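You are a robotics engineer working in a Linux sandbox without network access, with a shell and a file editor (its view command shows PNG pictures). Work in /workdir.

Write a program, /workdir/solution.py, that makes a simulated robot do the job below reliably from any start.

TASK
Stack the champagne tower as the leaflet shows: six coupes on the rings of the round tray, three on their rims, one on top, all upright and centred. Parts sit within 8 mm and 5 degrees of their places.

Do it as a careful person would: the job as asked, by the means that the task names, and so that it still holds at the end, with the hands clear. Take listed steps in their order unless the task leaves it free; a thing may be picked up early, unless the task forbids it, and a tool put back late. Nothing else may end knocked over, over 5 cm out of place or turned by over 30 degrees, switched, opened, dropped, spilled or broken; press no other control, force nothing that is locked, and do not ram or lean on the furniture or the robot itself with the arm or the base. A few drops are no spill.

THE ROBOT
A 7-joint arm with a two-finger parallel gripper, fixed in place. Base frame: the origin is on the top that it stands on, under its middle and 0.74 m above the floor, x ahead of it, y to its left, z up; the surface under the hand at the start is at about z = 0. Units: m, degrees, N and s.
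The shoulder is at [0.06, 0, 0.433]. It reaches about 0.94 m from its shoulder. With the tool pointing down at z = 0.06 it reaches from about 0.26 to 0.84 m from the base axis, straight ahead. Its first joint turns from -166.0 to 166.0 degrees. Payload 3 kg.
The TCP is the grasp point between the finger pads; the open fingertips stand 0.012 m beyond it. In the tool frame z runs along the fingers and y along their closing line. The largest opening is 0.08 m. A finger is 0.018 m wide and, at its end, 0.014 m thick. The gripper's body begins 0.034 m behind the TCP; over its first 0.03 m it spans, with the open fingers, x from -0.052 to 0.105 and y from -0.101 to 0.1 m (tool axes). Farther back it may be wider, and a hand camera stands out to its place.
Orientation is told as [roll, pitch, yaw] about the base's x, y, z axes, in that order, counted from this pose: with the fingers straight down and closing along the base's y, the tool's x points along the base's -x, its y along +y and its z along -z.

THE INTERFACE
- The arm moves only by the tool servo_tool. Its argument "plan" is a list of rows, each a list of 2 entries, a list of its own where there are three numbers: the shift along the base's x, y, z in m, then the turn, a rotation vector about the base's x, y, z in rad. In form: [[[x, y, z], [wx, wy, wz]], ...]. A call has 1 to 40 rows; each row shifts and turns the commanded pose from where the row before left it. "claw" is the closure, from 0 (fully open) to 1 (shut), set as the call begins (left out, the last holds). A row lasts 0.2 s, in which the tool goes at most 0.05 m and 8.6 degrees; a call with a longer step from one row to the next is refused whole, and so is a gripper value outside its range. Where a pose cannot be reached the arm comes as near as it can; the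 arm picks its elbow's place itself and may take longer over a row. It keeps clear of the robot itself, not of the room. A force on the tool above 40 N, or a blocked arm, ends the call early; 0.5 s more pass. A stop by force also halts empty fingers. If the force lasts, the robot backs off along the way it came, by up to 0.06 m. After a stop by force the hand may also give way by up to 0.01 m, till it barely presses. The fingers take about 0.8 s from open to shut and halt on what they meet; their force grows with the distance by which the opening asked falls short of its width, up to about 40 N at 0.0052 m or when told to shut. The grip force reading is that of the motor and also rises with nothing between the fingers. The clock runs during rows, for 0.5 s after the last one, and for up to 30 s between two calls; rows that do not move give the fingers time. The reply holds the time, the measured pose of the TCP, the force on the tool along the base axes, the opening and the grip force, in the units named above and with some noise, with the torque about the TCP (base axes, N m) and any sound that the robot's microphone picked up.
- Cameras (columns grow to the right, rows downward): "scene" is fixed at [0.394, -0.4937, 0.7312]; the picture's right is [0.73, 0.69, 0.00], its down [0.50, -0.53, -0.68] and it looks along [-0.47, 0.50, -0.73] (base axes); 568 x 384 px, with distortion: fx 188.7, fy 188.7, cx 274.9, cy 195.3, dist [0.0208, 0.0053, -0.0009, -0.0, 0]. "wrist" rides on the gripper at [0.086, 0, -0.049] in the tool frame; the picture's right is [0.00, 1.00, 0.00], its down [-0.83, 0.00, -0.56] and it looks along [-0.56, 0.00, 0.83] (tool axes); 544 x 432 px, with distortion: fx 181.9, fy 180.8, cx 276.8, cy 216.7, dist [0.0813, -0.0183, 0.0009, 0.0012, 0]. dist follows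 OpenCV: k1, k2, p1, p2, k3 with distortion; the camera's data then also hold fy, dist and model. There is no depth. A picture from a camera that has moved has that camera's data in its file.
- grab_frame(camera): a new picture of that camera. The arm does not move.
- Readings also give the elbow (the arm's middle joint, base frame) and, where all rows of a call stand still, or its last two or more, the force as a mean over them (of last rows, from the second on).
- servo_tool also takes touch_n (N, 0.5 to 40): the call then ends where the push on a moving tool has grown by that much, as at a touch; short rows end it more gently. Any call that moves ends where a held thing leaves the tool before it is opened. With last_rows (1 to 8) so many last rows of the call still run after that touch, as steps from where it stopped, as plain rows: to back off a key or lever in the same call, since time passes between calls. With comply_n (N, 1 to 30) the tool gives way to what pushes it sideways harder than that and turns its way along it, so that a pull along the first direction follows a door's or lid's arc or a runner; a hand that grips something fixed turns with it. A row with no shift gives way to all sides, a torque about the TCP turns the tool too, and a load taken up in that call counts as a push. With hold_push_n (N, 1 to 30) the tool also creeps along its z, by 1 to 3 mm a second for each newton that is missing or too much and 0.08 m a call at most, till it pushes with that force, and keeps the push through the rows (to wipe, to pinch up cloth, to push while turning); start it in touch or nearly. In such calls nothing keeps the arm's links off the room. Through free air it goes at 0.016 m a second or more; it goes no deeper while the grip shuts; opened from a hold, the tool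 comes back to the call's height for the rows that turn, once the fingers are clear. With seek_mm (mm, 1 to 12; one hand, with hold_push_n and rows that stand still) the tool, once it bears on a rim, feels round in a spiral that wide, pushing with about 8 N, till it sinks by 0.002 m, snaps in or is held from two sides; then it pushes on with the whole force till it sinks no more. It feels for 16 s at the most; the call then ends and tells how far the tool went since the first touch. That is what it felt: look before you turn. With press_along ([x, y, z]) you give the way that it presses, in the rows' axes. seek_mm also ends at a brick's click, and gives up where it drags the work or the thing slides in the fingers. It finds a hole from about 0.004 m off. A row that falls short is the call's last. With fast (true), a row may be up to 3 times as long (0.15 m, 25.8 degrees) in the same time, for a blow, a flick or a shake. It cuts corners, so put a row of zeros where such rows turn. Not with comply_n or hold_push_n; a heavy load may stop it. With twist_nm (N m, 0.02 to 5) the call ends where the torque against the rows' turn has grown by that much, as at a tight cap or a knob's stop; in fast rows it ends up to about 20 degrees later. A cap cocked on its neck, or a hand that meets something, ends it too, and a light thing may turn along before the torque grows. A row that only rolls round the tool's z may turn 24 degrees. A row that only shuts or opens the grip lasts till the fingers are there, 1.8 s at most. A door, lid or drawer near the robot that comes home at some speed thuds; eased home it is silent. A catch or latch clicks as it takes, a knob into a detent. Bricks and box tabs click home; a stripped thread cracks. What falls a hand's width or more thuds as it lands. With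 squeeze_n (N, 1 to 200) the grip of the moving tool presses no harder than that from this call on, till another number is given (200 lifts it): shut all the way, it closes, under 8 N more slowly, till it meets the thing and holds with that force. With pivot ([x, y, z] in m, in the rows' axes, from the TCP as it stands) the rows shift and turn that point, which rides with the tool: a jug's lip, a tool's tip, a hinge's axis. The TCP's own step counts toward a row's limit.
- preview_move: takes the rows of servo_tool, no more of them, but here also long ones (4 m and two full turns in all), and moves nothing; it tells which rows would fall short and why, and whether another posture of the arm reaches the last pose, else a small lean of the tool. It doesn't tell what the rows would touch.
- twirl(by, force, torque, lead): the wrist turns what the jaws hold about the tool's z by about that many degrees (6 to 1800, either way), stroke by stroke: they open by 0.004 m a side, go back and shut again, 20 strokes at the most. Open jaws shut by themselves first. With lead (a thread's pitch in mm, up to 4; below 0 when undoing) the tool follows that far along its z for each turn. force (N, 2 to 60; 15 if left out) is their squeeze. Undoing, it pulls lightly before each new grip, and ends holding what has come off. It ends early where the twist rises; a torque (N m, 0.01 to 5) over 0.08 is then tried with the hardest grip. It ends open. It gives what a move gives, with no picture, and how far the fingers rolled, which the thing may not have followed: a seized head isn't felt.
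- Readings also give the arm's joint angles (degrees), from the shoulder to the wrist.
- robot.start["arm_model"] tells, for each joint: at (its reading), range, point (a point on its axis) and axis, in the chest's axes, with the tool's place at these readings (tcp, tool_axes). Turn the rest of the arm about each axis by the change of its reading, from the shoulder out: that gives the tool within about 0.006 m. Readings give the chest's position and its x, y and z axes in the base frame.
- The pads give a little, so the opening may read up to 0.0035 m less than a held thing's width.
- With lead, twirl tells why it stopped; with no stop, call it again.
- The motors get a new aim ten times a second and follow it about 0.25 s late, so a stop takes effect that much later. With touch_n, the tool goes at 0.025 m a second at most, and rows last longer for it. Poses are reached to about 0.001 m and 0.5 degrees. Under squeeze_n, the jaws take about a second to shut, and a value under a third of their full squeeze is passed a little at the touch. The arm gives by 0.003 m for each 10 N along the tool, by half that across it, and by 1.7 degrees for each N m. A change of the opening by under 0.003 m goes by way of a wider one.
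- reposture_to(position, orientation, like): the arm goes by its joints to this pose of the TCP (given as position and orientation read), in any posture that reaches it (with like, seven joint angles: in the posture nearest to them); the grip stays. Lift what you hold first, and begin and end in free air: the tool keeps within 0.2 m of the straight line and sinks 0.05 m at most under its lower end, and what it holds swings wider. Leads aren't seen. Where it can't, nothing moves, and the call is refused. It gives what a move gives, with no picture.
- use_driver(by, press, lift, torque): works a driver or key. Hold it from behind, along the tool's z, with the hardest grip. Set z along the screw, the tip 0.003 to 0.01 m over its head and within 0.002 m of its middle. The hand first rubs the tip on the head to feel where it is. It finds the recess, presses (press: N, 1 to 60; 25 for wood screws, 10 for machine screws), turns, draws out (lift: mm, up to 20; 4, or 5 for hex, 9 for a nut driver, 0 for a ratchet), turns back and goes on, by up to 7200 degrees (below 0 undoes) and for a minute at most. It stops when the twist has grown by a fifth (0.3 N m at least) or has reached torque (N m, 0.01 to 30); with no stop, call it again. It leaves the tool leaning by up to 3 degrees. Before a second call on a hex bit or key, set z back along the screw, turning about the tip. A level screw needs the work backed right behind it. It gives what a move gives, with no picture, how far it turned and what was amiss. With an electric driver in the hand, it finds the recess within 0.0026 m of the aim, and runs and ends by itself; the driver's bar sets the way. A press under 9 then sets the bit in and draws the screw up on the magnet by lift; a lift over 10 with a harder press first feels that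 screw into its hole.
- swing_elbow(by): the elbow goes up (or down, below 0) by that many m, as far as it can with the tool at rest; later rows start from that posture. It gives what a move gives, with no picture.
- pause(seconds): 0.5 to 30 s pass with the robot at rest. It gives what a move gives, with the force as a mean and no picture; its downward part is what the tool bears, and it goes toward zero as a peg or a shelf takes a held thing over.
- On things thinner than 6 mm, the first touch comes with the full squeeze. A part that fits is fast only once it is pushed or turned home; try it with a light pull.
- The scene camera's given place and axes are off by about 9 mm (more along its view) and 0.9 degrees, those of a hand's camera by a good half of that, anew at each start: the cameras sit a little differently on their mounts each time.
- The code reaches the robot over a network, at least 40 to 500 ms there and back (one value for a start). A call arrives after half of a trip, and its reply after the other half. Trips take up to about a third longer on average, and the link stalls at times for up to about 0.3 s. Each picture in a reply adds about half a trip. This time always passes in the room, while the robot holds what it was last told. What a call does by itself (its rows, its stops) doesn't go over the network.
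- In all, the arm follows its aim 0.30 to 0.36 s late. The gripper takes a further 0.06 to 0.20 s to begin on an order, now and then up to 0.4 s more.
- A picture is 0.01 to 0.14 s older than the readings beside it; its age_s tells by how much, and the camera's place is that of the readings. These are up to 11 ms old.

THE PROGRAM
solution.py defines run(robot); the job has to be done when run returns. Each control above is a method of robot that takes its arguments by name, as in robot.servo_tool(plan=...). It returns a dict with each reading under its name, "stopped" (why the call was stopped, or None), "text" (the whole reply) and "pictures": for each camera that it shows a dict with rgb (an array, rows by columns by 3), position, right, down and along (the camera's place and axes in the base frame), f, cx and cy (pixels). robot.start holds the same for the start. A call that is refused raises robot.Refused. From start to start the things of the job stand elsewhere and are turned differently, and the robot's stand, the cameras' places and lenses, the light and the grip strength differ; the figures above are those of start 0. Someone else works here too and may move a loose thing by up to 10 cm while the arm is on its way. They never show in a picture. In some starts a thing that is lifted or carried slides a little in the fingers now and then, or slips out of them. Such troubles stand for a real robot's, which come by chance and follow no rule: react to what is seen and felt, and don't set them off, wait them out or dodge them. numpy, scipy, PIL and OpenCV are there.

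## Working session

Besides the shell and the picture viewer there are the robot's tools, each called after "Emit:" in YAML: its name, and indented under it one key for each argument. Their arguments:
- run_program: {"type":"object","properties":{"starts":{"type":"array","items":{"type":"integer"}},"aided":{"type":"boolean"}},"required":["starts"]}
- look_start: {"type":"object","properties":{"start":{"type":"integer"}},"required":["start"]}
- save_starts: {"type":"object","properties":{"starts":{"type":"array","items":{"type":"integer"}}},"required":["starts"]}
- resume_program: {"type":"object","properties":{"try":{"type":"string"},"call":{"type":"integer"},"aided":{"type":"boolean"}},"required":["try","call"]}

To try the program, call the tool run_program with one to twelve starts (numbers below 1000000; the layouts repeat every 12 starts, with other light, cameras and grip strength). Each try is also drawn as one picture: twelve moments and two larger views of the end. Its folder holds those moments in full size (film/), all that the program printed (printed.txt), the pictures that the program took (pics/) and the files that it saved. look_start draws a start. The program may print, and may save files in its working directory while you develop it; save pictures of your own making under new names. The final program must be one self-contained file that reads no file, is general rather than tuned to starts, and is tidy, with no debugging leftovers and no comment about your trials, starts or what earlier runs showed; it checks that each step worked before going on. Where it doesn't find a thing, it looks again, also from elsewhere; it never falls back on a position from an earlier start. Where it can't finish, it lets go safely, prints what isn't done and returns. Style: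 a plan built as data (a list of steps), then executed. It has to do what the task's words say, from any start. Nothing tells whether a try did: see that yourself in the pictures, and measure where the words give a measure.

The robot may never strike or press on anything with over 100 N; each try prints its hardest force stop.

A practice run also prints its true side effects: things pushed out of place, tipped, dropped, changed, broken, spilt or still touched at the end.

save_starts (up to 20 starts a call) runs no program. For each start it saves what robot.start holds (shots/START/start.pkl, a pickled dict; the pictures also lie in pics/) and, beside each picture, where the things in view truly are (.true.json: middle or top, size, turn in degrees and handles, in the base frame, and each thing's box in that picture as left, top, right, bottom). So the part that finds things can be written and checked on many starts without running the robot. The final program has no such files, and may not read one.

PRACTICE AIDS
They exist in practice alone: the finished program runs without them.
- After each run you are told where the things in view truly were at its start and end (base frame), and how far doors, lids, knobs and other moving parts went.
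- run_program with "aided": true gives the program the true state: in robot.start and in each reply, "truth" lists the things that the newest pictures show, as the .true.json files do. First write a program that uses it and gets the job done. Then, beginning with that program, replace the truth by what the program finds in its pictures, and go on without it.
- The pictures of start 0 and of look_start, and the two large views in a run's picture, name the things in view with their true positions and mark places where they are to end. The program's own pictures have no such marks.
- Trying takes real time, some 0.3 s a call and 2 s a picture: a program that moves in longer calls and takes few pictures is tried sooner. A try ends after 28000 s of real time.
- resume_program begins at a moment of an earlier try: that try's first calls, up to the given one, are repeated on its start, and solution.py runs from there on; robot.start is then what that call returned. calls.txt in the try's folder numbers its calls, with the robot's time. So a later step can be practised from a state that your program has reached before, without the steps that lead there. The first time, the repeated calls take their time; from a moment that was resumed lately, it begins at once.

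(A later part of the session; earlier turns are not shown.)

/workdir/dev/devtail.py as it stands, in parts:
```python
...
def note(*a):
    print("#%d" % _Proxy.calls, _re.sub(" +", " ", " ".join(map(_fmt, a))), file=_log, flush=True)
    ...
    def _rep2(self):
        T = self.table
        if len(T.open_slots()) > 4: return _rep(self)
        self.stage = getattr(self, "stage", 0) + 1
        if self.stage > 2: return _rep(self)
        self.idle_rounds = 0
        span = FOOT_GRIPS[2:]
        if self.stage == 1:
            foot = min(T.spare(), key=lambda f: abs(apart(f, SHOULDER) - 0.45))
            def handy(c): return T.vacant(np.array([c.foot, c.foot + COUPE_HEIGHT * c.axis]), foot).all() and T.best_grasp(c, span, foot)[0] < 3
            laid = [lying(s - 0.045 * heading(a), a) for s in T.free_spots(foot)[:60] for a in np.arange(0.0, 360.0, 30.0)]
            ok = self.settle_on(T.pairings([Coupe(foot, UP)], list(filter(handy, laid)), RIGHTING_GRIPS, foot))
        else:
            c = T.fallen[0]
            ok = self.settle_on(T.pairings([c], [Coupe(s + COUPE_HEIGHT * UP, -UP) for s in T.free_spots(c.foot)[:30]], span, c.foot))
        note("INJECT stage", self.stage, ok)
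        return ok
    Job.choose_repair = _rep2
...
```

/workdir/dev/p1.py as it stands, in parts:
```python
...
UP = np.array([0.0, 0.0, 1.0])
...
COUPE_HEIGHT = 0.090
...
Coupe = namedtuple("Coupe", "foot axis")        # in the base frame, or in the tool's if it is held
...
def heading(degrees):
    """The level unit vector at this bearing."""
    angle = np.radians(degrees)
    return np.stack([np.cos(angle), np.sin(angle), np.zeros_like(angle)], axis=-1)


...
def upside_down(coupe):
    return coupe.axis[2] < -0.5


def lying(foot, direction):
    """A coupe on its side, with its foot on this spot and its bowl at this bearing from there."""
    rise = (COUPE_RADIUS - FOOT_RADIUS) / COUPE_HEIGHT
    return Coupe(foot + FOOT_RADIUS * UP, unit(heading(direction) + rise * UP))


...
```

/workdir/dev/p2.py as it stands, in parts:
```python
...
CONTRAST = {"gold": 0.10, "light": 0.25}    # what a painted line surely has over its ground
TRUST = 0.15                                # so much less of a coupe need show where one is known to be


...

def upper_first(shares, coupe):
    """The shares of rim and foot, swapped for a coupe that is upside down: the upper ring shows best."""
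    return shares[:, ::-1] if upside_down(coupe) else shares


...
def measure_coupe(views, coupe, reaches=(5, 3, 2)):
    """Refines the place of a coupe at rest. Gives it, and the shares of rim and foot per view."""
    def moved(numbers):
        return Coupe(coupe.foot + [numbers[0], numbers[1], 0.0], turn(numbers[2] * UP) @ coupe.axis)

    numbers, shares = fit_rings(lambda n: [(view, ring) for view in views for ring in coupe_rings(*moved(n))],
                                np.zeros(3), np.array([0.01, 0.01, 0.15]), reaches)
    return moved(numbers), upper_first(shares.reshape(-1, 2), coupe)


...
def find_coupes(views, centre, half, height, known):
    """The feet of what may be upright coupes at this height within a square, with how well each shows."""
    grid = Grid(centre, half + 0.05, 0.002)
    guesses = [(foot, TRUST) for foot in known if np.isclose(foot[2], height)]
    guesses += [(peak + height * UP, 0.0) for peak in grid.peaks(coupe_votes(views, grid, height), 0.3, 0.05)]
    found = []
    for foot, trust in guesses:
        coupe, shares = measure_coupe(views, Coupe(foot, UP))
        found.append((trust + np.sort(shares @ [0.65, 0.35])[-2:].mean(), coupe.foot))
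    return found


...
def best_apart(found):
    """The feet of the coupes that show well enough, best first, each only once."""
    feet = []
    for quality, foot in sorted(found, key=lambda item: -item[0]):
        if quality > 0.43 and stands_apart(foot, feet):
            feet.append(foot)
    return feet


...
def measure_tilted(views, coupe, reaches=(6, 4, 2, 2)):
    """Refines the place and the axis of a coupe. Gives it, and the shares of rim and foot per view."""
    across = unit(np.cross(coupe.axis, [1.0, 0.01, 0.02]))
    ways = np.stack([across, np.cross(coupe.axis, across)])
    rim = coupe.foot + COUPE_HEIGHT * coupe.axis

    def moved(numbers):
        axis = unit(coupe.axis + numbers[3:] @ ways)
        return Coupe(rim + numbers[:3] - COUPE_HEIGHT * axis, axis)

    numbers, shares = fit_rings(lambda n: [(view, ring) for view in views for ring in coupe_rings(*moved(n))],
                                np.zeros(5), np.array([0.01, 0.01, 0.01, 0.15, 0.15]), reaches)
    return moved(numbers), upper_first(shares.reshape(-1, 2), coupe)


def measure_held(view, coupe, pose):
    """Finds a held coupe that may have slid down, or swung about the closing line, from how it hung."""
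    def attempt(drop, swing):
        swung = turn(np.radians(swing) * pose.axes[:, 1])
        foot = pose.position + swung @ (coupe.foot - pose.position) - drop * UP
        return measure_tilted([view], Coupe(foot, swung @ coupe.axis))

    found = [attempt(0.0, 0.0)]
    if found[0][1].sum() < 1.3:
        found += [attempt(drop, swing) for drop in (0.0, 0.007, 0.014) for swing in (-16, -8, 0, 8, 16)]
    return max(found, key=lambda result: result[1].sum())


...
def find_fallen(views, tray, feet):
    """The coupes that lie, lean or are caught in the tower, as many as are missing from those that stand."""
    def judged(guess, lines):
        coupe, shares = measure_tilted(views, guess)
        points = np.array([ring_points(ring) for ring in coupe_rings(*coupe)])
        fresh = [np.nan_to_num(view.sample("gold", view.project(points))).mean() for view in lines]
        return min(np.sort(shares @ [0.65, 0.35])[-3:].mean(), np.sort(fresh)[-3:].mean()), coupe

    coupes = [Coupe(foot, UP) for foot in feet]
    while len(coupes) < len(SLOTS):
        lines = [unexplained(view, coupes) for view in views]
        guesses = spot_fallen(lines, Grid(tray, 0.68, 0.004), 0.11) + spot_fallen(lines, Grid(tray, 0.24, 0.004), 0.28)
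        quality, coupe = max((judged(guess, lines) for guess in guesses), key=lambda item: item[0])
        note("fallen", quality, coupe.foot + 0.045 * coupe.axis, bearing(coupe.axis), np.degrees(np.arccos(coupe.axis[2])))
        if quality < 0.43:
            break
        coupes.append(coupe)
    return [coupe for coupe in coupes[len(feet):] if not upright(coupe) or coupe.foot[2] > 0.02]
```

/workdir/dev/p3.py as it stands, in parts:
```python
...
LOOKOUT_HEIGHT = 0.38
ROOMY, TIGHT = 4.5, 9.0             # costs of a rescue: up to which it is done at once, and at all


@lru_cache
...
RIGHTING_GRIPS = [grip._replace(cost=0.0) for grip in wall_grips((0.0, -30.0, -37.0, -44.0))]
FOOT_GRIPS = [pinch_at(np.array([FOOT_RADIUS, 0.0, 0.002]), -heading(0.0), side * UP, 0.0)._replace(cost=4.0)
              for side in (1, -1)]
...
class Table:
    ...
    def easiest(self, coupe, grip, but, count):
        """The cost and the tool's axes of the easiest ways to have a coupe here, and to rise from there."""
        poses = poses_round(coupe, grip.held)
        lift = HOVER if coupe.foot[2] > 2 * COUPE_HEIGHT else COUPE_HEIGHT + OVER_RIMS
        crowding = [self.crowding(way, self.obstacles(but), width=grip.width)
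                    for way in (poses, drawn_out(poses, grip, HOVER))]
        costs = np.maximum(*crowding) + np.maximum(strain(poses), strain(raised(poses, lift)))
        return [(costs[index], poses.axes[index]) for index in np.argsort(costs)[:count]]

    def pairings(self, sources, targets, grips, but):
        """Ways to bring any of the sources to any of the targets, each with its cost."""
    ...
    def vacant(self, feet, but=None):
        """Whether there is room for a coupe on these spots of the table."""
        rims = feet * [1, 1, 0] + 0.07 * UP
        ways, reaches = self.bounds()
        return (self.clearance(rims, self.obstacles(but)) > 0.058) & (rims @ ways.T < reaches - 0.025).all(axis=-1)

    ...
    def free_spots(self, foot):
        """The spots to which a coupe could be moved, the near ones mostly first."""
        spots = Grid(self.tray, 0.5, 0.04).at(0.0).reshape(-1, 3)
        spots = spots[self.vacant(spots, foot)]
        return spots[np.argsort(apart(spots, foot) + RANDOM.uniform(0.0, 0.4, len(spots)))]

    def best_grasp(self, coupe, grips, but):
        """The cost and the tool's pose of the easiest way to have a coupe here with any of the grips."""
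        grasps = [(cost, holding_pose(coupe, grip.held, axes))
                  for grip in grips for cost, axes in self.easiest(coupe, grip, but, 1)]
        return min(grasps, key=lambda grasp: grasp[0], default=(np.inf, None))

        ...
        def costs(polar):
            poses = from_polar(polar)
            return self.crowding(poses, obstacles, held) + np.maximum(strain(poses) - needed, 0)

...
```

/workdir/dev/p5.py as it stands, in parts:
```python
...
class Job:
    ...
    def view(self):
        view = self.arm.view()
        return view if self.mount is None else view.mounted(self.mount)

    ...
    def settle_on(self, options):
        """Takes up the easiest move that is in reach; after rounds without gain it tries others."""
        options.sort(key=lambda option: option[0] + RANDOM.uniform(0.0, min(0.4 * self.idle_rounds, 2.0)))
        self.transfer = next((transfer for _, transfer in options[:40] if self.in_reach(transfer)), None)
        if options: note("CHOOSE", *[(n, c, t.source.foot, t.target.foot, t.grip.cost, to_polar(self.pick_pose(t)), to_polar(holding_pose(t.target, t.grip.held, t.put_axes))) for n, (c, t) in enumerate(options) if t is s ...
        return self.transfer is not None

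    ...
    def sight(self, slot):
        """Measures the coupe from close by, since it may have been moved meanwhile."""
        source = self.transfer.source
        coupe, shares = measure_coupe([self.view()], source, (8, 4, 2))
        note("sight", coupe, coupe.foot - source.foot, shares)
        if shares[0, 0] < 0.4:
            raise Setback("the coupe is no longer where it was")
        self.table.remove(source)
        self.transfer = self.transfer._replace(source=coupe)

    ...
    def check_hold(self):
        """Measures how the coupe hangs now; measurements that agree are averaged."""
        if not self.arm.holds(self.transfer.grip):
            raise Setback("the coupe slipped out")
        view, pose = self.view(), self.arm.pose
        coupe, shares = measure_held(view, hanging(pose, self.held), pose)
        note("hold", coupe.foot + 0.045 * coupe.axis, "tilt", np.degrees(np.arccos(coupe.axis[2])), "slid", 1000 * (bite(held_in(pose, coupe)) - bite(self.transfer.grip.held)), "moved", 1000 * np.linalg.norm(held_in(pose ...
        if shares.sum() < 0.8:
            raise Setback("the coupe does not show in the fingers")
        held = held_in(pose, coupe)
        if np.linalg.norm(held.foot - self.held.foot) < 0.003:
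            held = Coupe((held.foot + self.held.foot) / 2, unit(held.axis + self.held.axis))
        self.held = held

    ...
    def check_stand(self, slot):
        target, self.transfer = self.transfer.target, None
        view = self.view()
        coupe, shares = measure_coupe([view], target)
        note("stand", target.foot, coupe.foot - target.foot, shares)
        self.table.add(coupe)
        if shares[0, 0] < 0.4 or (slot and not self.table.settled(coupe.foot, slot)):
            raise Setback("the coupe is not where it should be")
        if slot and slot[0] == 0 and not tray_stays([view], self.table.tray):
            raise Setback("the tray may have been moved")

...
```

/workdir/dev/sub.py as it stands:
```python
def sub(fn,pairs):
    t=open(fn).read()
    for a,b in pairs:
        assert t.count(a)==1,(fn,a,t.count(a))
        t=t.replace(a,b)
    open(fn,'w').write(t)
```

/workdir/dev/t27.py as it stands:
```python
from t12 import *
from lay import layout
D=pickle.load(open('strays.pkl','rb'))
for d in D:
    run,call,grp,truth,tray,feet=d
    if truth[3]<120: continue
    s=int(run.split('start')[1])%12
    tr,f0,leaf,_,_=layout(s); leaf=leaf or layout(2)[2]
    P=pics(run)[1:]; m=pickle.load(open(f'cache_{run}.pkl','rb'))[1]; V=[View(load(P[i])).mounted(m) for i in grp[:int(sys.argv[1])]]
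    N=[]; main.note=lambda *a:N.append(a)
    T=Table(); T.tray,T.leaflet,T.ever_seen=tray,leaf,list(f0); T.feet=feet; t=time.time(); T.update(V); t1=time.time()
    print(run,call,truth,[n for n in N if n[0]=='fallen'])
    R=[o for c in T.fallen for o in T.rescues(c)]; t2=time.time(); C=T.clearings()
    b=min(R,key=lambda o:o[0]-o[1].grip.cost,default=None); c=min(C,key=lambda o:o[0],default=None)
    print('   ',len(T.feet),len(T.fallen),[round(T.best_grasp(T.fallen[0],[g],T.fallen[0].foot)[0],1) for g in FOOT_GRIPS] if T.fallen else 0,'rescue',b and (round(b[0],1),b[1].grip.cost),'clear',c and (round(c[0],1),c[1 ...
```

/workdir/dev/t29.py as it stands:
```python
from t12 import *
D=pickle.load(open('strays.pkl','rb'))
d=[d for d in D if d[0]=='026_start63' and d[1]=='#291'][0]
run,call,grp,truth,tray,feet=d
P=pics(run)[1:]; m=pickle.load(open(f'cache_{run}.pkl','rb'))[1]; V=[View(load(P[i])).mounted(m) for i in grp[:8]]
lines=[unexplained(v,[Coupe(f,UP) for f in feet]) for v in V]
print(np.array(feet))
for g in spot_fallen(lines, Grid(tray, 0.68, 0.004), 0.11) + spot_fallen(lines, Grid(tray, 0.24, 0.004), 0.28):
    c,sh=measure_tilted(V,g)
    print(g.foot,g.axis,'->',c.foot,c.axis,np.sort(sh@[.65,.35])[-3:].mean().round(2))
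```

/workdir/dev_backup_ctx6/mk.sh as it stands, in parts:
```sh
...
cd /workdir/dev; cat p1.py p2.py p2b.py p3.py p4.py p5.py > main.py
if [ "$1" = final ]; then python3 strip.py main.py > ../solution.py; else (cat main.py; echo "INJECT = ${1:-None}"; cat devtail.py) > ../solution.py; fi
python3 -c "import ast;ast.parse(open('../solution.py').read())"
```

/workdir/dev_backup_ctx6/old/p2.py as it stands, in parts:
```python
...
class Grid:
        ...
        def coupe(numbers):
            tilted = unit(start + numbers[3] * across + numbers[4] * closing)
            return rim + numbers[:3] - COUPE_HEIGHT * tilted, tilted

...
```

```bash
cd /workdir; awk '/injection begins/{f=1} f' runs/029_start1/log.txt | grep -v "PIC\|count" | cut -c1-230 | head -70
```

```text
#142 SETBACK injection begins (0.6028 -0.3426 0.1362) 0.0217
#144  TEXT swing_elbow out of reach, approached as far as the arm can: row 1 (0.3486 -0.3955 0.3801) 0.0217 (-32.1 6.4 -26.6 116.7 12.9 79.7 20.2)
#147  TEXT swing_elbow out of reach, approached as far as the arm can: row 1 (0.484 -0.3818 0.3798) 0.0217 (-24 11.1 -22.1 111.8 15.8 65.6 48.6)
#152 survey 10 ((1 0) (1 1) (1 2) (2 0)) ([0.9 1.2] [-1.2 -1.6] [ 2.2 -1.4] [ 0.5 -1.1] [ 1.2 -1.4] [-0.4 -0.7])
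#153 CHOOSE (0 5.175 [ 0.082 -0.3915 0. ] [ 0.6963 -0.176 0.031 ] 0 [ 0.4 -81.3 0.1 13.8 -43.2 158.3] [ 0.7 -7.5 0. -4.3 38.9 84.3]) 252
#153 INJECT stage 1 True
#155  TEXT swing_elbow out of reach, approached as far as the arm can: row 1 (0.1293 -0.3929 0.1327) 0.0217 (77.3 -35.8 -158.5 120.8 -10.5 71.6 -155.1)
#156  TRUE (0.082 -0.391 0.045) 0 (0 0.09)
#156  NEW gold-rimmed flute (-0.055 -0.315 0.072) 0
#156  NEW gold-rimmed flute (-0.155 -0.315 0.072) 0
#156 sight ([ 0.0814 -0.3906 0. ] [0. 0. 1.]) [-0.0005 0.0009 0. ] [[0.9333 0.6333]]
#162 pinch [-0.0011 0.0001 0.0003] 0.0045 34.9 (-0.9 0.8 -0.4)
#164  TRUE (0.082 -0.388 0.075) 1 (0.029 0.121)
#164  NEW lemon spiral (-0.092 -0.21 0.013) 30
#164  NEW garnish dish (-0.12 -0.21 0.005) 0
#164 hold [ 0.0821 -0.3889 0.0761] tilt 0.843 slid [-0.6012 -1.7141] moved 1.962 [[0.7667 0.9333]] 0.0045
#166  TRUE (0.155 -0.414 0.075) 11 (0.022 0.128)
#166 hold [ 0.1552 -0.4144 0.0764] tilt 10.94 slid [-0.8906 -1.709 ] moved 0.9557 [[0.7833 1. ]] 0.0045
#168  TRUE (0.697 -0.131 0.197) 82 (0.148 0.246)
#168 hold [ 0.6969 -0.1295 0.1976] tilt 81.68 slid [-1.0705 -1.7267] moved 2.897 [[0.7 1. ]] 0.0044
#170  TRUE (0.697 -0.133 0.076) 83 (0.027 0.125)
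#170 hold [ 0.6961 -0.1312 0.0762] tilt 82.51 slid [-0.9259 -1.1168] moved 1.868 [[0.6667 0.9833]] 0.0044
#173  TRUE (0.697 -0.133 0.047) 83 (-0.001 0.095)
#173 hold [ 0.6964 -0.1316 0.0471] tilt 83.22 slid [-0.993 -1.2588] moved 1.019 [[0.7333 0.9833]] 0.0044
#175 touch stopped in row 14: the force on the tool changed by as much [ 0.0002 -0. -0.0003] (-0.8 0.4 -0.1) 0.0044
#178  TEXT swing_elbow out of reach, approached as far as the arm can: row 1 (0.7409 -0.0456 0.0497) 0.0218 (162.2 -71.3 -147.2 74.1 -78.5 74.9 -34)
#179  TRUE (0.694 -0.133 0.036) 84 (-0.009 0.08)
#179  NEW champagne coupe (0.694 -0.133 0.036) 84
#179 stand [ 0.6963 -0.176 0.031 ] [-0.0029 -0.0003 0. ] [[0.9 0.6833]]
#180 room 0.2729 (76.1 -37.7 -94.8 115.5 -41.4 66.8 -2.1)
#181 unwind (-25.4 6.8 -3.7 117.7 0.5 55.6 -30.5) (0.5588 -0.2766 0.3802) None
#189 fallen 0.7278 [ 0.6954 -0.1316 0.0347] 90.93 83.4
#189 survey 9 ((1 0) (1 1) (1 2) (2 0)) ([-0.3 1.4] [-1.6 -1.6] [ 2.2 -1.6] [ 0.1 -1.2] [ 0.4 -2. ] [-1. -0.8])
#190 CHOOSE (0 11.14 [ 0.6962 -0.1763 0.0296] [ 0.6163 -0.091 0.09 ] 6 [ 0.7 -15.3 0. -2.7 40.6 -75.3] [ 0.6 -9.3 0.1 0. -56. 144.3]) 540
#190 INJECT stage 2 True
#192  TRUE (0.694 -0.133 0.036) 84 (-0.009 0.08)
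#192 sight ([ 0.6949 -0.1777 0.0296] [-0.012 0.9933 0.1149]) [-0.0012 -0.0014 0. ] [[0.2333 0.9833]]
#192 SETBACK the coupe is no longer where it was (0.6966 -0.2179 0.0238) 0.0799
#202 fallen 0.6644 [ 0.6946 -0.1318 0.0349] 90.85 82.86
#202 survey 9 ((1 0) (1 1) (1 2) (2 0)) ([0.8 1.4] [-1.6 -1.7] [ 2.6 -1.3] [ 0.3 -1.2] [ 1.5 -2. ] [-0.2 -0.7])
#203 CHOOSE (0 2.78 [ 0.6953 -0.1765 0.0293] [ 0.6163 -0.131 0. ] 0 [ 0.7 -7.5 0. -5.3 37.9 84.4] [ 0.6 -10.5 0.1 13.8 -43.2 125.1]) 656
#205  TRUE (0.694 -0.133 0.036) 84 (-0.009 0.08)
#205 sight ([ 0.6932 -0.1769 0.0293] [-0.0181 0.9921 0.1243]) [-0.0021 -0.0004 0. ] [[0.7167 0.6167]]
#209 pinch [-0. -0.0003 0.0011] 0.0051 35 (0.3 -0.6 3)
#211  TRUE (0.693 -0.132 0.064) 85 (0.02 0.108)
#211 hold [ 0.6929 -0.1306 0.0645] tilt 85.03 slid [-1.6179 -0.766 ] moved 2.877 [[0.7167 0.9833]] 0.0051
#213  TRUE (0.688 -0.134 0.059) 78 (0.01 0.108)
#213 hold [ 0.6879 -0.1323 0.0597] tilt 77.97 slid [-1.2231 -0.986 ] moved 1.079 [[0.7167 0.9667]] 0.0051
#215  TRUE (0.617 -0.131 0.069) 1 (0.024 0.115)
#215 hold [ 0.617 -0.1311 0.0703] tilt 0.8122 slid [-0.3073 -1.5114] moved 1.101 [[0.85 0.95]] 0.0051
#217  TRUE (0.616 -0.131 0.056) 0 (0.011 0.101)
#217 hold [ 0.6164 -0.1312 0.057 ] tilt 0.2049 slid [-0.7484 -1.5921] moved 0.6878 [[0.8333 0.95 ]] 0.0051
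#221 touch stopped in row 11: the force on the tool changed by as much [ 0.0002 -0.0009 0.0012] (0 1.6 0.7) 0.0051
#224  TEXT swing_elbow out of reach, approached as far as the arm can: row 1 (0.6547 -0.1099 0.1335) 0.0221 (-46.4 72.5 45.8 68.3 -17.4 92.5 -125.4)
#225  TRUE (0.616 -0.131 0.045) 0 (0 0.09)
#225 stand [ 0.6163 -0.131 0. ] [-0.0008 -0.0005 0. ] [[0.75 0.65]]
#228  TEXT swing_elbow out of reach, approached as far as the arm can: row 1 (0.3667 -0.2731 0.3796) 0.0221 (-89.1 -14.6 38.1 137.7 28 72.8 35.6)
#231  TEXT swing_elbow out of reach, approached as far as the arm can: row 1 (0.626 -0.3214 0.3808) 0.0221 (-47.3 32.9 30.9 82.8 -33.9 86.8 -41.2)
#236  TEXT swing_elbow out of reach, approached as far as the arm can: row 1 (0.417 -0.2029 0.3797) 0.0221 (-52.2 -21.6 22.2 147.9 10.3 52.7 52.1)
#237 survey 10 ((1 0) (1 1) (1 2) (2 0)) ([-0.6 1.8] [-1.9 -1.4] [ 1.9 -1.1] [-0.6 -1.1] [ 0.4 -1.7] [-0.7 -1.2])
#238 CHOOSE (0 0.8481 [ 0.6177 -0.1308 0. ] [ 0.4763 -0.261 0.095 ] 0.2304 [ 0.6 -16.9 0.1 10.2 11.8 18. ] [ 0.5 -36.5 0.2 10.2 11.8 -7.4]) 240
#240  TRUE (0.616 -0.131 0.045) 0 (0 0.09)
#240 sight ([ 0.6171 -0.1305 0. ] [0. 0. 1.]) [-0.0006 0.0003 0. ] [[0.8667 0.7333]]
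#244 pinch [0.0008 0. 0.0001] 0.0049 34.9 (0.3 -0.5 -0.1)
#246  TRUE (0.616 -0.131 0.075) 1 (0.03 0.12)
#246 hold [ 0.6162 -0.1307 0.0763] tilt 0.388 slid [-1.4269 -0.3244] moved 1.655 [[0.9 0.7667]] 0.0049
#248  TRUE (0.574 -0.182 0.074) 0 (0.029 0.12)
#248 hold [ 0.5748 -0.1813 0.0756] tilt 0.252 slid [-0.9999 -0.2271] moved 0.3964 [[0.9 0.8167]] 0.0049
#250  TRUE (0.476 -0.26 0.165) 2 (0.118 0.211)
#250 hold [ 0.4762 -0.2597 0.1661] tilt 1.709 slid [-0.4881 -0.684 ] moved 2.723 [[0.9 0.7833]] 0.0049
```

```bash
cd /workdir; python3 - <<'E'
import re,glob,numpy as np
C=[];S=[]
for f in sorted(glob.glob('runs/02[1-6]_*/log.txt')+glob.glob('runs/01[89]_*/log.txt')):
    L=open(f).read().split('\n')
    for i,l in enumerate(L):
        m=re.search(r'CHOOSE \((\d+) ([\d.]+) \[(.*?)\] \[(.*?)\] ([\d.]+)',l)
        if m: C.append((float(m[2])-float(m[5]),f[5:-8],m[1],m[3],m[4],m[5]))
        m=re.search(r' sight .*\[\[(.*)\]\]',l)
        if m: S.append(tuple(map(float,m[1].split()))+('no longer' in L[i+1],))
C.sort(reverse=True); print(len(C)); [print(c) for c in C[:14]]
S=np.array(S); print(len(S)); print(S[np.argsort(S[:,0])][:28].round(2).tolist())
E
```

```text
642
(11.1756, '026_start65', '0', ' 0.3828 -0.3327 0.005 ', ' 0.6864 -0.3145 0. ', '0.7744')
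(8.040000000000001, '026_start65', '0', ' 0.383 -0.3298 0.005 ', ' 0.6464 -0.1545 0. ', '1.638')
(6.462999999999999, '026_start67', '0', ' 0.1845 -0.2692 0. ', ' 0.1891 -0.0362 0.005 ', '2.56')
(6.154999999999999, '018_start7', '0', ' 0.1852 -0.2697 0. ', ' 0.1899 -0.0368 0.005 ', '2.56')
(6.152999999999999, '022_start55', '0', ' 0.185 -0.2692 0. ', ' 0.1901 -0.0362 0.005 ', '2.56')
(6.050000000000001, '022_start57', '0', ' 0.3867 -0.399 0.036 ', ' 0.203 -0.2748 0.031 ', '4')
(6.0329999999999995, '019_start103', '0', ' 0.1854 -0.2697 0. ', ' 0.1903 -0.0368 0.005 ', '2.56')
(5.688000000000001, '021_start4', '0', '0.6832 0.3398 0.031 ', ' 0.3384 -0.1819 0.031 ', '4')
(5.1136, '022_start57', '0', ' 0.4606 -0.3539 0.005 ', ' 0.4553 -0.3533 0.005 ', '0.7744')
(4.743, '026_start62', '0', ' 0.5315 -0.1643 0.0292', ' 0.7236 -0.1661 0. ', '0')
(4.467, '026_start67', '0', '0.3614 0.0539 0.0326', '0.3073 0.2177 0. ', '0')
(4.2816, '026_start61', '0', ' 0.8199 -0.4224 0. ', ' 0.4756 -0.3116 0.185 ', '0.7744')
(4.2146, '022_start49', '0', ' 0.8194 -0.4215 0. ', ' 0.4751 -0.3105 0.185 ', '0.7744')
(4.1376, '019_start109', '0', ' 0.8203 -0.4231 0. ', ' 0.4759 -0.3119 0.185 ', '0.7744')
640
[[0.07, 0.12, 1.0], [0.08, 0.25, 1.0], [0.08, 0.0, 1.0], [0.08, 0.35, 1.0], [0.1, 0.0, 1.0], [0.1, 0.08, 1.0], [0.1, 0.2, 1.0], [0.12, 0.17, 1.0], [0.12, 0.1, 1.0], [0.12, 0.12, 1.0], [0.13, 0.0, 1.0], [0.15, 0.0, 1.0], [0.15, 0.0, 1.0], [0.17, 0.0, 1.0], [0.2, 0.0, 1.0], [0.2, 0.0, 1.0], [0.23, 0.0, 1.0], [0.4, 0.78, 0.0], [0.48, 0.77, 0.0], [0.5, 0.55, 0.0], [0.5, 1.0, 0.0], [0.52, 0.5, 0.0], [0.53, 0.98, 0.0], [0.53, 0.77, 0.0], [0.58, 0.93, 0.0], [0.58, 1.0, 0.0], [0.6, 0.73, 0.0], [0.6, 1.0, 0.0]]
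```

```bash
cd /workdir; python3 - <<'E'
import re,glob,numpy as np
H=[];S=[]
for f in sorted(glob.glob('runs/02[1-9]_*/log.txt')+glob.glob('runs/01[89]_*/log.txt')):
    L=open(f).read().split('\n')
    for i,l in enumerate(L):
        m=re.search(r' hold .*\[\[(.*)\]\]',l)
        if m: H.append(tuple(map(float,m[1].split()))+(f[5:-8],l.split()[0]))
        m=re.search(r' stand .*\[\[(.*)\]\]',l)
        if m: S.append(tuple(map(float,m[1].split()))+(f[5:-8],l.split()[0]))
w=lambda h:.65*h[0]+.35*h[1]
print(len(H),[(round(h[0],2),round(h[1],2),*h[2:]) for h in sorted(H,key=w)[:10]]); print(np.percentile([w(h) for h in H],[1,5,50]),np.percentile([h[0]+h[1] for h in H],[1,5,50]))
print(len(S),[(round(h[0],2),round(h[1],2),*h[2:]) for h in sorted(S,key=w)[:8]])
E
```

```text
2716 [(0.4, 0.92, '026_start67', '#304'), (0.38, 0.97, '026_start67', '#275'), (0.4, 0.98, '026_start67', '#302'), (0.42, 0.98, '026_start67', '#277'), (0.5, 0.88, '018_start8', '#189'), (0.68, 0.55, '019_start108', '#48'), (0.5, 0.9, '025_start57', '#26'), (0.55, 0.82, '018_start5', '#423'), (0.7, 0.55, '019_start108', '#46'), (0.73, 0.5, '018_start7', '#440')]
[0.685855  0.7399975 0.85999  ] [1.3167 1.4333 1.7333]
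546 [(0.05, 0.4, '025_start57', '#31'), (0.62, 0.42, '022_start53', '#379'), (0.68, 0.33, '026_start60', '#32'), (0.68, 0.42, '026_start67', '#51'), (0.65, 0.5, '022_start59', '#31'), (0.62, 0.58, '022_start55', '#29'), (0.72, 0.42, '018_start7', '#33'), (0.75, 0.37, '022_start55', '#205')]
```

```bash
cd /workdir/dev; python3 - <<'E'
from sub import sub
import re
t=open('p2.py').read()
t=t.replace("upper_first(shares.reshape(-1, 2), coupe)","showing(shares, coupe)")
open('p2.py','w').write(t)
sub('p2.py',[('''def upper_first(shares, coupe):
    """The shares of rim and foot, swapped for a coupe that is upside down: the upper ring shows best."""
    return shares[:, ::-1] if upside_down(coupe) else shares''','''def showing(shares, coupe):
    """How well a coupe shows in each view, from the shares of rim and foot; the upper ring counts more."""
    return shares.reshape(-1, 2) @ ([0.35, 0.65] if upside_down(coupe) else [0.65, 0.35])'''),
("at rest. Gives it, and the shares of rim and foot per view.","at rest. Gives it, and how well it shows in each view."),
("of a coupe. Gives it, and the shares of rim and foot per view.","of a coupe. Gives it, and how well it shows in each view."),
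('''        coupe, shares = measure_coupe(views, Coupe(foot, UP))
        found.append((trust + np.sort(shares @ [0.65, 0.35])[-2:].mean(), coupe.foot))''','''        coupe, shown = measure_coupe(views, Coupe(foot, UP))
        found.append((trust + np.sort(shown)[-2:].mean(), coupe.foot))'''),
("if found[0][1].sum() < 1.3:","if found[0][1][0] < 0.72:"),
("key=lambda result: result[1].sum())","key=lambda result: result[1][0])"),
("coupe, shares = measure_tilted(views, guess)","coupe, shown = measure_tilted(views, guess)"),
("np.sort(shares @ [0.65, 0.35])[-3:].mean()","np.sort(shown)[-3:].mean()"),
("if quality > 0.43 and","if quality > SURE and"),("if quality < 0.43:","if quality < SURE:"),
("TRUST = 0.15                                # so much less of a coupe need show where one is known to be\n",
 "SURE = 0.43                                 # so well a coupe must show to count as found\nTRUST = 0.15                                # so much less will do where one is known to be\n"),
])
sub('p5.py',[
("coupe, shares = measure_coupe([self.view()], source, (8, 4, 2))","coupe, (shown,) = measure_coupe([self.view()], source, (8, 4, 2))"),
("coupe.foot - source.foot, shares)\n        if shares[0, 0] < 0.4:","coupe.foot - source.foot, shown)\n        if shown < SURE:"),
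("coupe, shares = measure_held(","coupe, (shown,) = measure_held("),
("self.held.foot), shares, self","self.held.foot), shown, self"),
("if shares.sum() < 0.8:","if shown < SURE:"),
("coupe, shares = measure_coupe([view], target)","coupe, (shown,) = measure_coupe([view], target)"),
("coupe.foot - target.foot, shares)","coupe.foot - target.foot, shown)"),
("if shares[0, 0] < 0.4 or","if shown < SURE or"),
])
sub('p3.py',[("ROOMY, TIGHT = 4.5, 9.0             # costs of a rescue: up to which it is done at once, and at all\n",
"ROOMY, TIGHT = 4.5, 9.0             # costs of a rescue: up to which it is done at once, and at all\nCLASH = 12.0                        # a pose that costs more may hit something, and is never taken\n"),
("for index in np.argsort(costs)[:count]]","for index in np.argsort(costs)[:count] if costs[index] < CLASH]"),
])
sub('devtail.py',[('''        self.stage = getattr(self, "stage", 0) + 1
        if self.stage > 2: return _rep(self)
''','''        self.tries = getattr(self, "tries", 0) + 1
        if any(map(upside_down, T.fallen)) or self.tries > 6: self.stage = 3
        elif getattr(self, "stage", 0) < 3: self.stage = 2 if T.fallen else 1
        if self.stage > 2: return _rep(self)
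'''),("T.best_grasp(c, span, foot)[0] < 3","T.best_grasp(c, span, foot)[0] < 4"),("T.free_spots(foot)[:60]","T.free_spots(foot)[:100]"),
("[:30]], span, c.foot))\n","[:30]], span, c.foot))\n            if not ok: ok = self.settle_on(T.pairings([c], [l for l in (lying(s - 0.045 * heading(a), a) for s in T.free_spots(c.foot)[:100] for a in np.arange(0.0, 360.0, 30.0)) if T.vacant(np.array([l.foot, l.foot + COUPE_HEIGHT * l.axis]), c.foot).all() and T.best_grasp(l, span, c.foot)[0] < 4], FOOT_GRIPS[:2], c.foot))\n"),
("        note(\"INJECT stage\", self.stage, ok)\n","        if not ok and self.stage == 1:\n            laid = [lying(s - 0.045 * heading(a), a) for s in T.free_spots(foot)[:40] for a in np.arange(0.0, 360.0, 30.0)]\n            ok = self.settle_on(T.pairings([Coupe(foot, UP)], [c for c in laid if T.vacant(np.array([c.foot, c.foot + COUPE_HEIGHT * c.axis]), foot).all()], RIGHTING_GRIPS, foot))\n        note(\"INJECT stage\", self.stage, ok)\n"),
])
E
sed -i 's/sh@\[.65,.35\]/sh/' t29.py; ./mk.sh "(200,)"; python3 t4.py 0 1 3 2>&1 | tail -5 | cut -c1-200; python3 t27.py 4 | sed 's/np.float[0-9]*//g' | cut -c1-250 | tail -4
```

```text
0 5.0/40/0.12/100% 2.7/22/0.25/92% 1.6/22/0.21/88% 0.7/12/0.21/88% 1.2/0/0.21/84% 1.1/0/0.21/92% 2.6/32/0.21/0% 1.3/12/0.25/42% 1.2/0/0.25/50% 1.5/12/0.30/30% win 0.42 6.2
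1 0.4/0/0.12/100% 0.9/0/0.21/92% 0.8/0/0.21/88% 0.8/0/0.21/92% 1.0/0/0.21/76% 0.8/0/0.21/80% 1.3/0/0.21/42% 1.6/0/0.25/57% 1.9/22/0.30/53% 5.0/22/0.30/50% win 0.40 6.1
3 0.7/0/0.12/100% 0.6/0/0.21/88% 0.8/0/0.21/92% 0.7/0/0.21/88% 1.1/0/0.21/73% 1.1/0/0.21/88% 1.2/0/0.21/34% 2.1/22/0.25/50% 2.7/12/0.25/53% 2.5/32/0.30/57% win 0.41 5.5
026_start63 #243 [  0.71    0.103   0.056 159.   ] [('fallen', (0.6189489), array([0.709, 0.103, 0.058]), (177.54412236386457), (158.09184950309375))]
    9 1 [inf, inf, (1.3), (3.7), (6.7)] rescue ((13.2), 6.0) clear ((3.7), array([0.643, 0.129, 0.005]), array([0.607, 0.322, 0.   ])) 11 4 1
026_start63 #291 [  0.71    0.103   0.056 159.   ] [('fallen', (0.5369444444444444), array([0.708, 0.103, 0.058]), (-178.80577402598666), (156.32516973074667))]
    9 1 [inf, inf, (5.6), (9.5), (10.5)] rescue ((20.4), 6.0) clear ((0.7), array([0.595, 0.115, 0.095]), array([0.567, 0.322, 0.   ])) 11 2 1
```

Emit:
run_program:
  starts: [0,2,4]
  aided: true

```text
start 0: the program ran to its end; ended at 1118 s after 530 calls; force stops 0; side effects: none; picture: runs/030_start0/film.png
truly, at the start (base frame, m): tower tray middle [0.299, -0.039, 0.008], turned -84.0 degrees; champagne coupe middle [0.226, 0.185, 0.045], turned -90.0 degrees; champagne coupe middle [0.326, 0.196, 0.045], turned -96.0 degrees; champagne coupe middle [0.43, 0.185, 0.045], turned -90.0 degrees; champagne coupe middle [0.25, 0.311, 0.045], turned -105.0 degrees; champagne coupe middle [0.406, 0.309, 0.045], turned -96.0 degrees; champagne coupe middle [0.155, -0.277, 0.045], turned -89.0 degrees; champagne coupe middle [0.279, -0.27, 0.045], turned -80.0 degrees; champagne coupe middle [0.43, -0.265, 0.045], turned -90.0 degrees; champagne coupe middle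 [0.226, -0.374, 0.045], turned -90.0 degrees; champagne coupe middle [0.43, -0.372, 0.045], turned -86.0 degrees; leaflet middle [0.582, -0.04, 0.133], turned -90.0 degrees
truly, at the end (base frame, m): tower tray middle [0.299, -0.039, 0.008], turned -84.0 degrees; champagne coupe middle [0.249, -0.046, 0.14], turned -124.0 degrees; champagne coupe middle [0.338, 0.05, 0.05], turned -89.0 degrees; champagne coupe middle [0.269, 0.0, 0.05], turned -42.0 degrees; champagne coupe middle [0.32, 0.007, 0.14], turned -99.0 degrees; champagne coupe middle [0.298, -0.039, 0.23], turned -93.0 degrees; champagne coupe middle [0.277, -0.084, 0.05], turned 6.0 degrees; champagne coupe middle [0.199, -0.048, 0.05], turned -113.0 degrees; champagne coupe middle [0.348, -0.036, 0.05], turned 5.0 degrees; champagne coupe middle [0.327, -0.081, 0.14], turned 28.0 degrees; champagne coupe middle [0.355, -0.12, 0.05], turned 0.0 degrees; leaflet middle [0.589, -0.046, 0.133], turned -88.0 degrees
Setback: injection begins
Setback: injection begins
Setback: no coupe for the next place is in reach
Setback: stopped in row 13: the held thing left the tool; the commanded pose is now the m
Setback: the coupe is no longer where it was
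Setback: the coupe is no longer where it was
Setback: the coupe is no longer where it was
Setback: the coupe is no longer where it was
Setback: the coupe is no longer where it was
The tower stands.

start 2: the program ran to its end; ended at 905 s after 478 calls; force stops 0; side effects: none; picture: runs/030_start2/film.png
truly, at the start (base frame, m): tower tray middle [0.463, -0.306, 0.008], turned -175.0 degrees; champagne coupe middle [0.698, -0.154, 0.045], turned 170.0 degrees; champagne coupe middle [0.683, -0.315, 0.045], turned 174.0 degrees; champagne coupe middle [0.691, -0.42, 0.045], turned 177.0 degrees; champagne coupe middle [0.828, -0.201, 0.045], turned 161.0 degrees; champagne coupe middle [0.81, -0.325, 0.045], turned -159.0 degrees; champagne coupe middle [0.231, -0.194, 0.045], turned 178.0 degrees; champagne coupe middle [0.229, -0.304, 0.045], turned -169.0 degrees; champagne coupe middle [0.235, -0.43, 0.045], turned 180.0 degrees; champagne coupe middle [0.109, -0.273, 0.045], turned 177.0 degrees; champagne coupe middle [0.107, -0.446, 0.045], turned 157.0 degrees; leaflet middle [0.46, -0.582, 0.133], turned 180.0 degrees
truly, at the end (base frame, m): tower tray middle [0.463, -0.306, 0.008], turned -175.0 degrees; champagne coupe middle [0.456, -0.209, 0.05], turned 163.0 degrees; champagne coupe middle [0.418, -0.286, 0.05], turned -169.0 degrees; champagne coupe middle [0.502, -0.278, 0.05], turned 111.0 degrees; champagne coupe middle [0.551, -0.347, 0.05], turned 71.0 degrees; champagne coupe middle [0.462, -0.307, 0.23], turned 119.0 degrees; champagne coupe middle [0.459, -0.256, 0.14], turned -125.0 degrees; champagne coupe middle [0.467, -0.357, 0.05], turned 175.0 degrees; champagne coupe middle [0.381, -0.362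, 0.05], turned 178.0 degrees; champagne coupe middle [0.422, -0.335, 0.14], turned 167.0 degrees; champagne coupe middle [0.507, -0.328, 0.14], turned 144.0 degrees; leaflet middle [0.46, -0.582, 0.133], turned 180.0 degrees
Setback: injection begins
Setback: the coupe is no longer where it was
Setback: the coupe is no longer where it was
Setback: the coupe is no longer where it was
Setback: the coupe is no longer where it was
Setback: the coupe is no longer where it was
Setback: the coupe is no longer where it was
Setback: the coupe is no longer where it was
The tower stands.

start 4: the program ran to its end; ended at 1019 s after 545 calls; force stops 0; side effects: none; picture: runs/030_start4/film.png
truly, at the start (base frame, m): tower tray middle [0.552, 0.108, 0.008], turned -137.0 degrees; champagne coupe middle [0.637, 0.337, 0.045], turned -138.0 degrees; champagne coupe middle [0.723, 0.26, 0.045], turned -131.0 degrees; champagne coupe middle [0.787, 0.185, 0.045], turned -134.0 degrees; champagne coupe middle [0.71, 0.447, 0.045], turned -145.0 degrees; champagne coupe middle [0.823, 0.376, 0.045], turned -132.0 degrees; champagne coupe middle [0.27, 0.031, 0.045], turned -134.0 degrees; champagne coupe middle [0.364, -0.036, 0.045], turned -132.0 degrees; champagne coupe middle [0.453, -0.116, 0.045], turned -152.0 degrees; champagne coupe middle [0.275, -0.112, 0.045], turned -123.0 degrees; champagne coupe middle [0.383, -0.228, 0.045], turned -114.0 degrees
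truly, at the end (base frame, m): tower tray middle [0.552, 0.108, 0.008], turned -137.0 degrees; champagne coupe middle [0.484, 0.18, 0.05], turned -138.0 degrees; champagne coupe middle [0.568, 0.155, 0.05], turned -173.0 degrees; champagne coupe middle [0.585, 0.073, 0.05], turned 138.0 degrees; champagne coupe middle [0.647, 0.129, 0.05], turned 109.0 degrees; champagne coupe middle [0.551, 0.108, 0.23], turned 90.0 degrees; champagne coupe middle [0.599, 0.119, 0.14], turned -149.0 degrees; champagne coupe middle [0.505, 0.098, 0.05], turned -64.0 degrees; champagne coupe middle [0.518, 0.145, 0.14], turned -179.0 degrees; champagne coupe middle [0.537, 0.059, 0.14], turned -166.0 degrees; champagne coupe middle [0.522, 0.013, 0.05], turned 42.0 degrees; leaflet middle [0.737, -0.086, 0.133], turned -135.0 degrees
Setback: injection begins
Setback: the coupe is no longer where it was
Setback: the coupe is no longer where it was
Setback: the coupe is no longer where it was
Setback: the coupe is no longer where it was
Setback: the coupe is no longer where it was
Setback: the coupe is not where it should be
Setback: the coupe slid in the fingers
The tower stands.
```

```bash
cd /workdir; f(){ awk '/injection begins/{f=1} f' runs/030_start$1/log.txt | grep "CHOOSE\|INJECT\|SETBACK\|sight\|NEW\|stand\|pinch" | cut -c1-$3 | head -$2; echo; }; f 0 42 200;  f 2 10 200; f 4 44 150 | tail -22
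```

```text
#152 SETBACK injection begins (0.3532 -0.1655 0.1369) 0.0223
#163 CHOOSE (0 22.4 [ 0.198 -0.0521 0.005 ] [ 0.2008 -0.0493 0.005 ] 2.56 [ 0.1 -35.7 0.1 13. 39.3 17.8] [ 0.1 -34.2 0.1 13. 39.3 16.4]) 6
#166 sight ([ 0.1998 -0.0509 0.005 ] [0. 0. 1.]) [0.0018 0.0011 0. ] 0.7192
#172 pinch [ 0.0001 -0.0005 0.001 ] 0.0047 40 (0.5 -0.1 0.6)
#184 stand [ 0.2008 -0.0493 0.005 ] [-0.0005 0.0017 0. ] 0.7008
#184 SETBACK injection begins (0.1803 -0.0891 0.1397) 0.0219
#194 CHOOSE (0 5.956 [0.4062 0.31 0. ] [ 0.2798 -0.2773 0.031 ] 0 [ 0.5 40.1 0.1 13.8 -43.2 59.4] [ 0.4 -51. 0.1 -42.9 22.4 -16.8]) 102
#194 INJECT stage 1 True
#196 sight ([0.4045 0.3101 0. ] [0. 0. 1.]) [-0.0017 0.0001 0. ] 0.8775
#202 pinch [-0.0003 0.0007 -0.0006] 0.005 40 (-0.8 -0.4 0.7)
#221  NEW champagne coupe (0.314 -0.302 0.036) 84
#221 stand [ 0.2798 -0.2773 0.031 ] [-0.0023 -0.0023 0. ] 0.9242
#223  NEW leaflet (0.589 -0.046 0.133) 0
#230 INJECT stage 2 False
#231 CHOOSE (0 2.628 [0.2255 0.1861 0. ] [ 0.2491 -0.0447 0.095 ] 1.638 [ 0.2 39.4 0.1 11.7 31.5 8.9] [ 0.2 -23.4 0.2 11.7 31.5 34.2]) 102
#233 sight ([0.226 0.1863 0. ] [0. 0. 1.]) [0.0005 0.0002 0. ] 0.745
#239 pinch [-0.0004 -0.0021 0.0006] 0.0045 39.7 (-0.2 0.4 0.4)
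#252 stand [ 0.2491 -0.0447 0.095 ] [ 0.0009 -0.0007 0. ] 0.7442
#253 CHOOSE (0 1.296 [0.2495 0.3112 0. ] [0.3195 0.0056 0.095 ] 0.2304 [ 0.3 53.5 0.1 10.2 11.8 -30. ] [ 0.3 -5.8 0.2 10.2 11.8 36.8]) 114
#255 sight ([0.2505 0.3112 0. ] [0. 0. 1.]) [0.001 0. 0. ] 0.7892
#260 pinch [ 0.0002 0.0007 -0.0012] 0.0036 40.2 (0.6 -0.5 1.1)
#276 stand [0.3195 0.0056 0.095 ] [0.0013 0.002 0. ] 0.79
#277 CHOOSE (0 1.585 [ 0.2264 -0.3751 0. ] [ 0.3278 -0.0805 0.095 ] 0 [ 0.4 -71.1 0.1 10. 0. -18.9] [ 0.3 -21.6 0.2 10. 0. 51.6]) 54
#280 sight ([ 0.2271 -0.3755 0. ] [0. 0. 1.]) [ 0.0008 -0.0004 0. ] 0.8558
#285 pinch [ 0.0012 -0.0003 0. ] 0.0036 39.8 (0 0.2 0.5)
#301 stand [ 0.3278 -0.0805 0.095 ] [-0.0005 0.0006 0. ] 0.9075
#309 SETBACK no coupe for the next place is in reach (0.4678 -0.0288 0.3762) 0.0217
#318 CHOOSE (0 4.898 [ 0.2765 -0.2807 0.0278] [ 0.2777 -0.2823 0.031 ] 4 [ 0.4 -53.8 0.1 7.9 20.1 -63.8] [ 0.4 -52.6 0.1 6.4 -3.6 112.1]) 298
#318 INJECT stage 2 True
#320 sight ([ 0.2772 -0.279 0.0278] [ 0.854 -0.5041 0.1284]) [0.0007 0.0017 0. ] 0.5883
#324 pinch [ 0.0007 -0.0004 0. ] 0.0049 40.3 (0.8 0.3 -0.2)
#327 SETBACK stopped in row 13: the held thing left the tool; the commanded pose is now the measured one (0.275 -0.286 0.0818) 0
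#331  NEW champagne coupe (0.328 -0.301 0.036) 84
#338 CHOOSE (0 16.9 [ 0.2849 -0.3144 0.027 ] [ 0.1588 -0.2198 0.09 ] 6 [ 0.4 -54.1 0. 2. 39.7 -110.7] [ 0.2 -65.8 0.1 -0. -56. 103.3]) 202
#338 INJECT stage 2 True
#341 sight ([ 0.2838 -0.3148 0.027 ] [0.9648 0.2432 0.0998]) [-0.0011 -0.0004 0. ] 0.2975
#341 SETBACK the coupe is no longer where it was (0.2447 -0.3268 0.0203) 0.0798
#354 CHOOSE (0 17.25 [ 0.2848 -0.3142 0.0275] [ 0.1588 -0.2598 0.09 ] 6 [ 0.4 -54.1 0. 1.7 39.6 -110.7] [ 0.3 -69.2 0.1 -0. -56. 91.7]) 185
#354 INJECT stage 2 True
#356 sight ([ 0.2829 -0.315 0.0275] [0.967 0.2353 0.0974]) [-0.0019 -0.0009 0. ] 0.285
#356 SETBACK the coupe is no longer where it was (0.2452 -0.3236 0.0251) 0.0798
#369 CHOOSE (0 15.48 [ 0.2854 -0.3132 0.0293] [ 0.1588 -0.2598 0.09 ] 6 [ 0.4 -53.9 0. -0.2 38.8 -113.5] [ 0.3 -69.2 0.1 -0. -56. 91.7]) 288

#158 SETBACK injection begins (0.5897 -0.3253 0.134) 0.0215
#167 CHOOSE (0 12.18 [ 0.1067 -0.4456 0. ] [ 0.6829 -0.1606 0.031 ] 0 [ 0.5 -80.9 0.1 -13.8 -43.2 -41.2] [ 0.7 -20.6 0.1 36.8 26.4 -34.9]) 24
#167 INJECT stage 1 True
#170  NEW champagne piccolo (-0.155 -0.415 0.095) 0
#170 sight ([ 0.1083 -0.4457 0. ] [0. 0. 1.]) [ 0.0016 -0.0001 0. ] 0.8858
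#174 pinch [0.0014 0.0001 0.0006] 0.0048 41.6 (-1.3 -0.6 -0.1)
#190  NEW champagne coupe (0.684 -0.207 0.036) 84
#190 stand [ 0.6829 -0.1606 0.031 ] [ 0.001 -0.0011 0. ] 0.8433
#199 CHOOSE (0 13.87 [ 0.6845 -0.1619 0.0268] [ 0.6429 -0.1656 0.09 ] 6 [ 0.6 -14.7 0. 1.1 40.1 106. ] [ 0.6 -15.9 0.1 0. -56. 128.4]) 274
#199 INJECT stage 2 True

#231 SETBACK the coupe is no longer where it was (0.6437 0.3648 0.0249) 0.0798
#242 CHOOSE (0 11.78 [0.6628 0.325 0.0295] [0.5719 0.3285 0.09 ] 6 [ 0.7 28.2 0. -2. 47.8 88.2] [ 0.6 32.7 0.1 0. -47. 139.8]) 387
#242 INJECT stage 2 True
#244 sight ([0.667 0.3241 0.0295] [ 0.4195 -0.9039 0.0835]) [ 0.0043 -0.0009 0. ] 0.3808
#244 SETBACK the coupe is no longer where it was (0.6436 0.364 0.0291) 0.0798
#255 CHOOSE (0 5.532 [0.6622 0.3241 0.0298] [ 0.397 -0.0291 0.031 ] 4 [ 0.7 28.3 0.1 -5.9 1.5 -0.1] [ 0.3 -4.3 0.1 -6.6 16. 21.8]) 36
#257 sight ([0.6597 0.3237 0.0298] [ 0.475 -0.874 0.1025]) [-0.0025 -0.0004 0. ] 0.5492
#261 pinch [ 0.0021 -0. 0. ] 0.0044 35 (-1.5 -0.1 3.1)
#276 stand [ 0.397 -0.0291 0.031 ] [0.0014 0.002 0. ] 0.1783
#276 SETBACK the coupe is not where it should be (0.413 -0.0154 0.1009) 0.0222
#285 CHOOSE (0 1.474 [0.5231 0.0139 0.005 ] [0.6519 0.3685 0. ] 0 [ 0.5 -2.9 0.1 10. 0. 10.4] [ 0.7 28.8 0.1 10. 0. -6.3]) 1036
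#287 sight ([0.5235 0.0148 0.005 ] [0. 0. 1.]) [0.0004 0.0009 0. ] 0.8458
#291 pinch [ 0.0002 -0.0007 -0.0003] 0.0048 35.5 (-0.2 -0.1 0.7)
#304 stand [0.6519 0.3685 0. ] [0.0007 0.0004 0. ] 0.8833
#313 CHOOSE (0 4.695 [ 0.4247 -0.0158 0.0287] [ 0.3627 -0.0275 0.031 ] 4 [ 0.4 -2. 0.1 -7.3 9.2 27.8] [ 0.3 -4.5 0.1 -6.9 23. 13.7]) 18
#315 sight ([ 0.4236 -0.0156 0.0287] [ 0.4414 -0.8885 0.1254]) [-0.0011 0.0002 0. ] 0.6575
#320 pinch [-0.0007 -0.0009 0.0008] 0.0043 34.6 (-0.4 0.4 2.4)
#334 stand [ 0.3627 -0.0275 0.031 ] [-0.001 0.0022 0. ] 0.7217
#346 CHOOSE (0 2.919 [ 0.3618 -0.0251 0.0297] [ 0.4119 -0.0715 0. ] 0 [ 0.4 -15.8 0.1 21.4 33.5 -36.3] [ 0.3 -15.6 0.1 -13.8 -43.2 141.1]) 151
#349 sight ([ 0.3618 -0.0259 0.0297] [ 0.207 -0.9709 0.1204]) [ 0. -0.0008 0. ] 0.815
#352 pinch [0.0009 0.0004 0.0004] 0.0048 35.2 (0.4 0 1.3)
```

```bash
cd /workdir; grep "^#21[6-9]\|^#22[0-5] " runs/030_start0/log.txt | cut -c1-260; grep -h "NEW leaflet" runs/0[12]*/log.txt | awk '{print $4,$5}' | sort | uniq -c; grep -n "^#15[3-9]\|^#16[0-3]" runs/030_start0/log.txt | grep "survey" | cut -c1-200; grep -h "stand" runs/030_start0/log.txt | head -2
```

```text
#217 touch stopped in row 14: the force on the tool changed by as much [-0.0001 0.0012 -0.0006] (0.2 -0.3 0.6) 0.0051
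#220  TEXT swing_elbow out of reach, approached as far as the arm can: row 1 (0.3729 -0.3681 0.0741) 0.0217 (-20.3 51.4 -20.1 105.3 -13 66.7 29.3)
#221  PIC wrist t 391.5 (0.3729 -0.3681 0.0741) (-44.2 24.2 -68.6) 0.0217 q (-20 51 -20 105 -13 66 29)
#221  TRUE (0.314 -0.302 0.036) 84 (-0.021 0.092)
#221  NEW champagne coupe (0.314 -0.302 0.036) 84
#221 stand [ 0.2798 -0.2773 0.031 ] [-0.0023 -0.0023 0. ] 0.9242
#223  PIC wrist t 397 (0.3469 -0.1653 0.3797) (-0.1 23.9 -0.5) 0.0217 q (-2 -22 -21 146 -16 78 -13)
#223  NEW leaflet (0.589 -0.046 0.133) 0
#225  TEXT swing_elbow out of reach, approached as far as the arm can: row 1 (0.415 -0.206 0.3816) 0.0217 (1.3 -12.7 -22.8 137.8 -24.3 71.5 -38.5)
     15 (0.46 -0.582
      2 (0.582 -0.04
      2 (0.734 -0.088
      4 (0.737 -0.086
167:#162 survey 10 ((0 1) (1 1) (1 0) (1 2) (2 0)) ([-0.7 0.3] [-0.2 -1.8] [-1.6 -1. ] [ 1.3 -1.1] [-2.3 -0.7])
#32 stand [ 0.2008 -0.0493 0.005 ] [-0.0022 -0.0027 0. ] 0.7025
#53 stand [0.2702 0.0002 0.005 ] [-0.0006 0.0006 0. ] 0.7675
```

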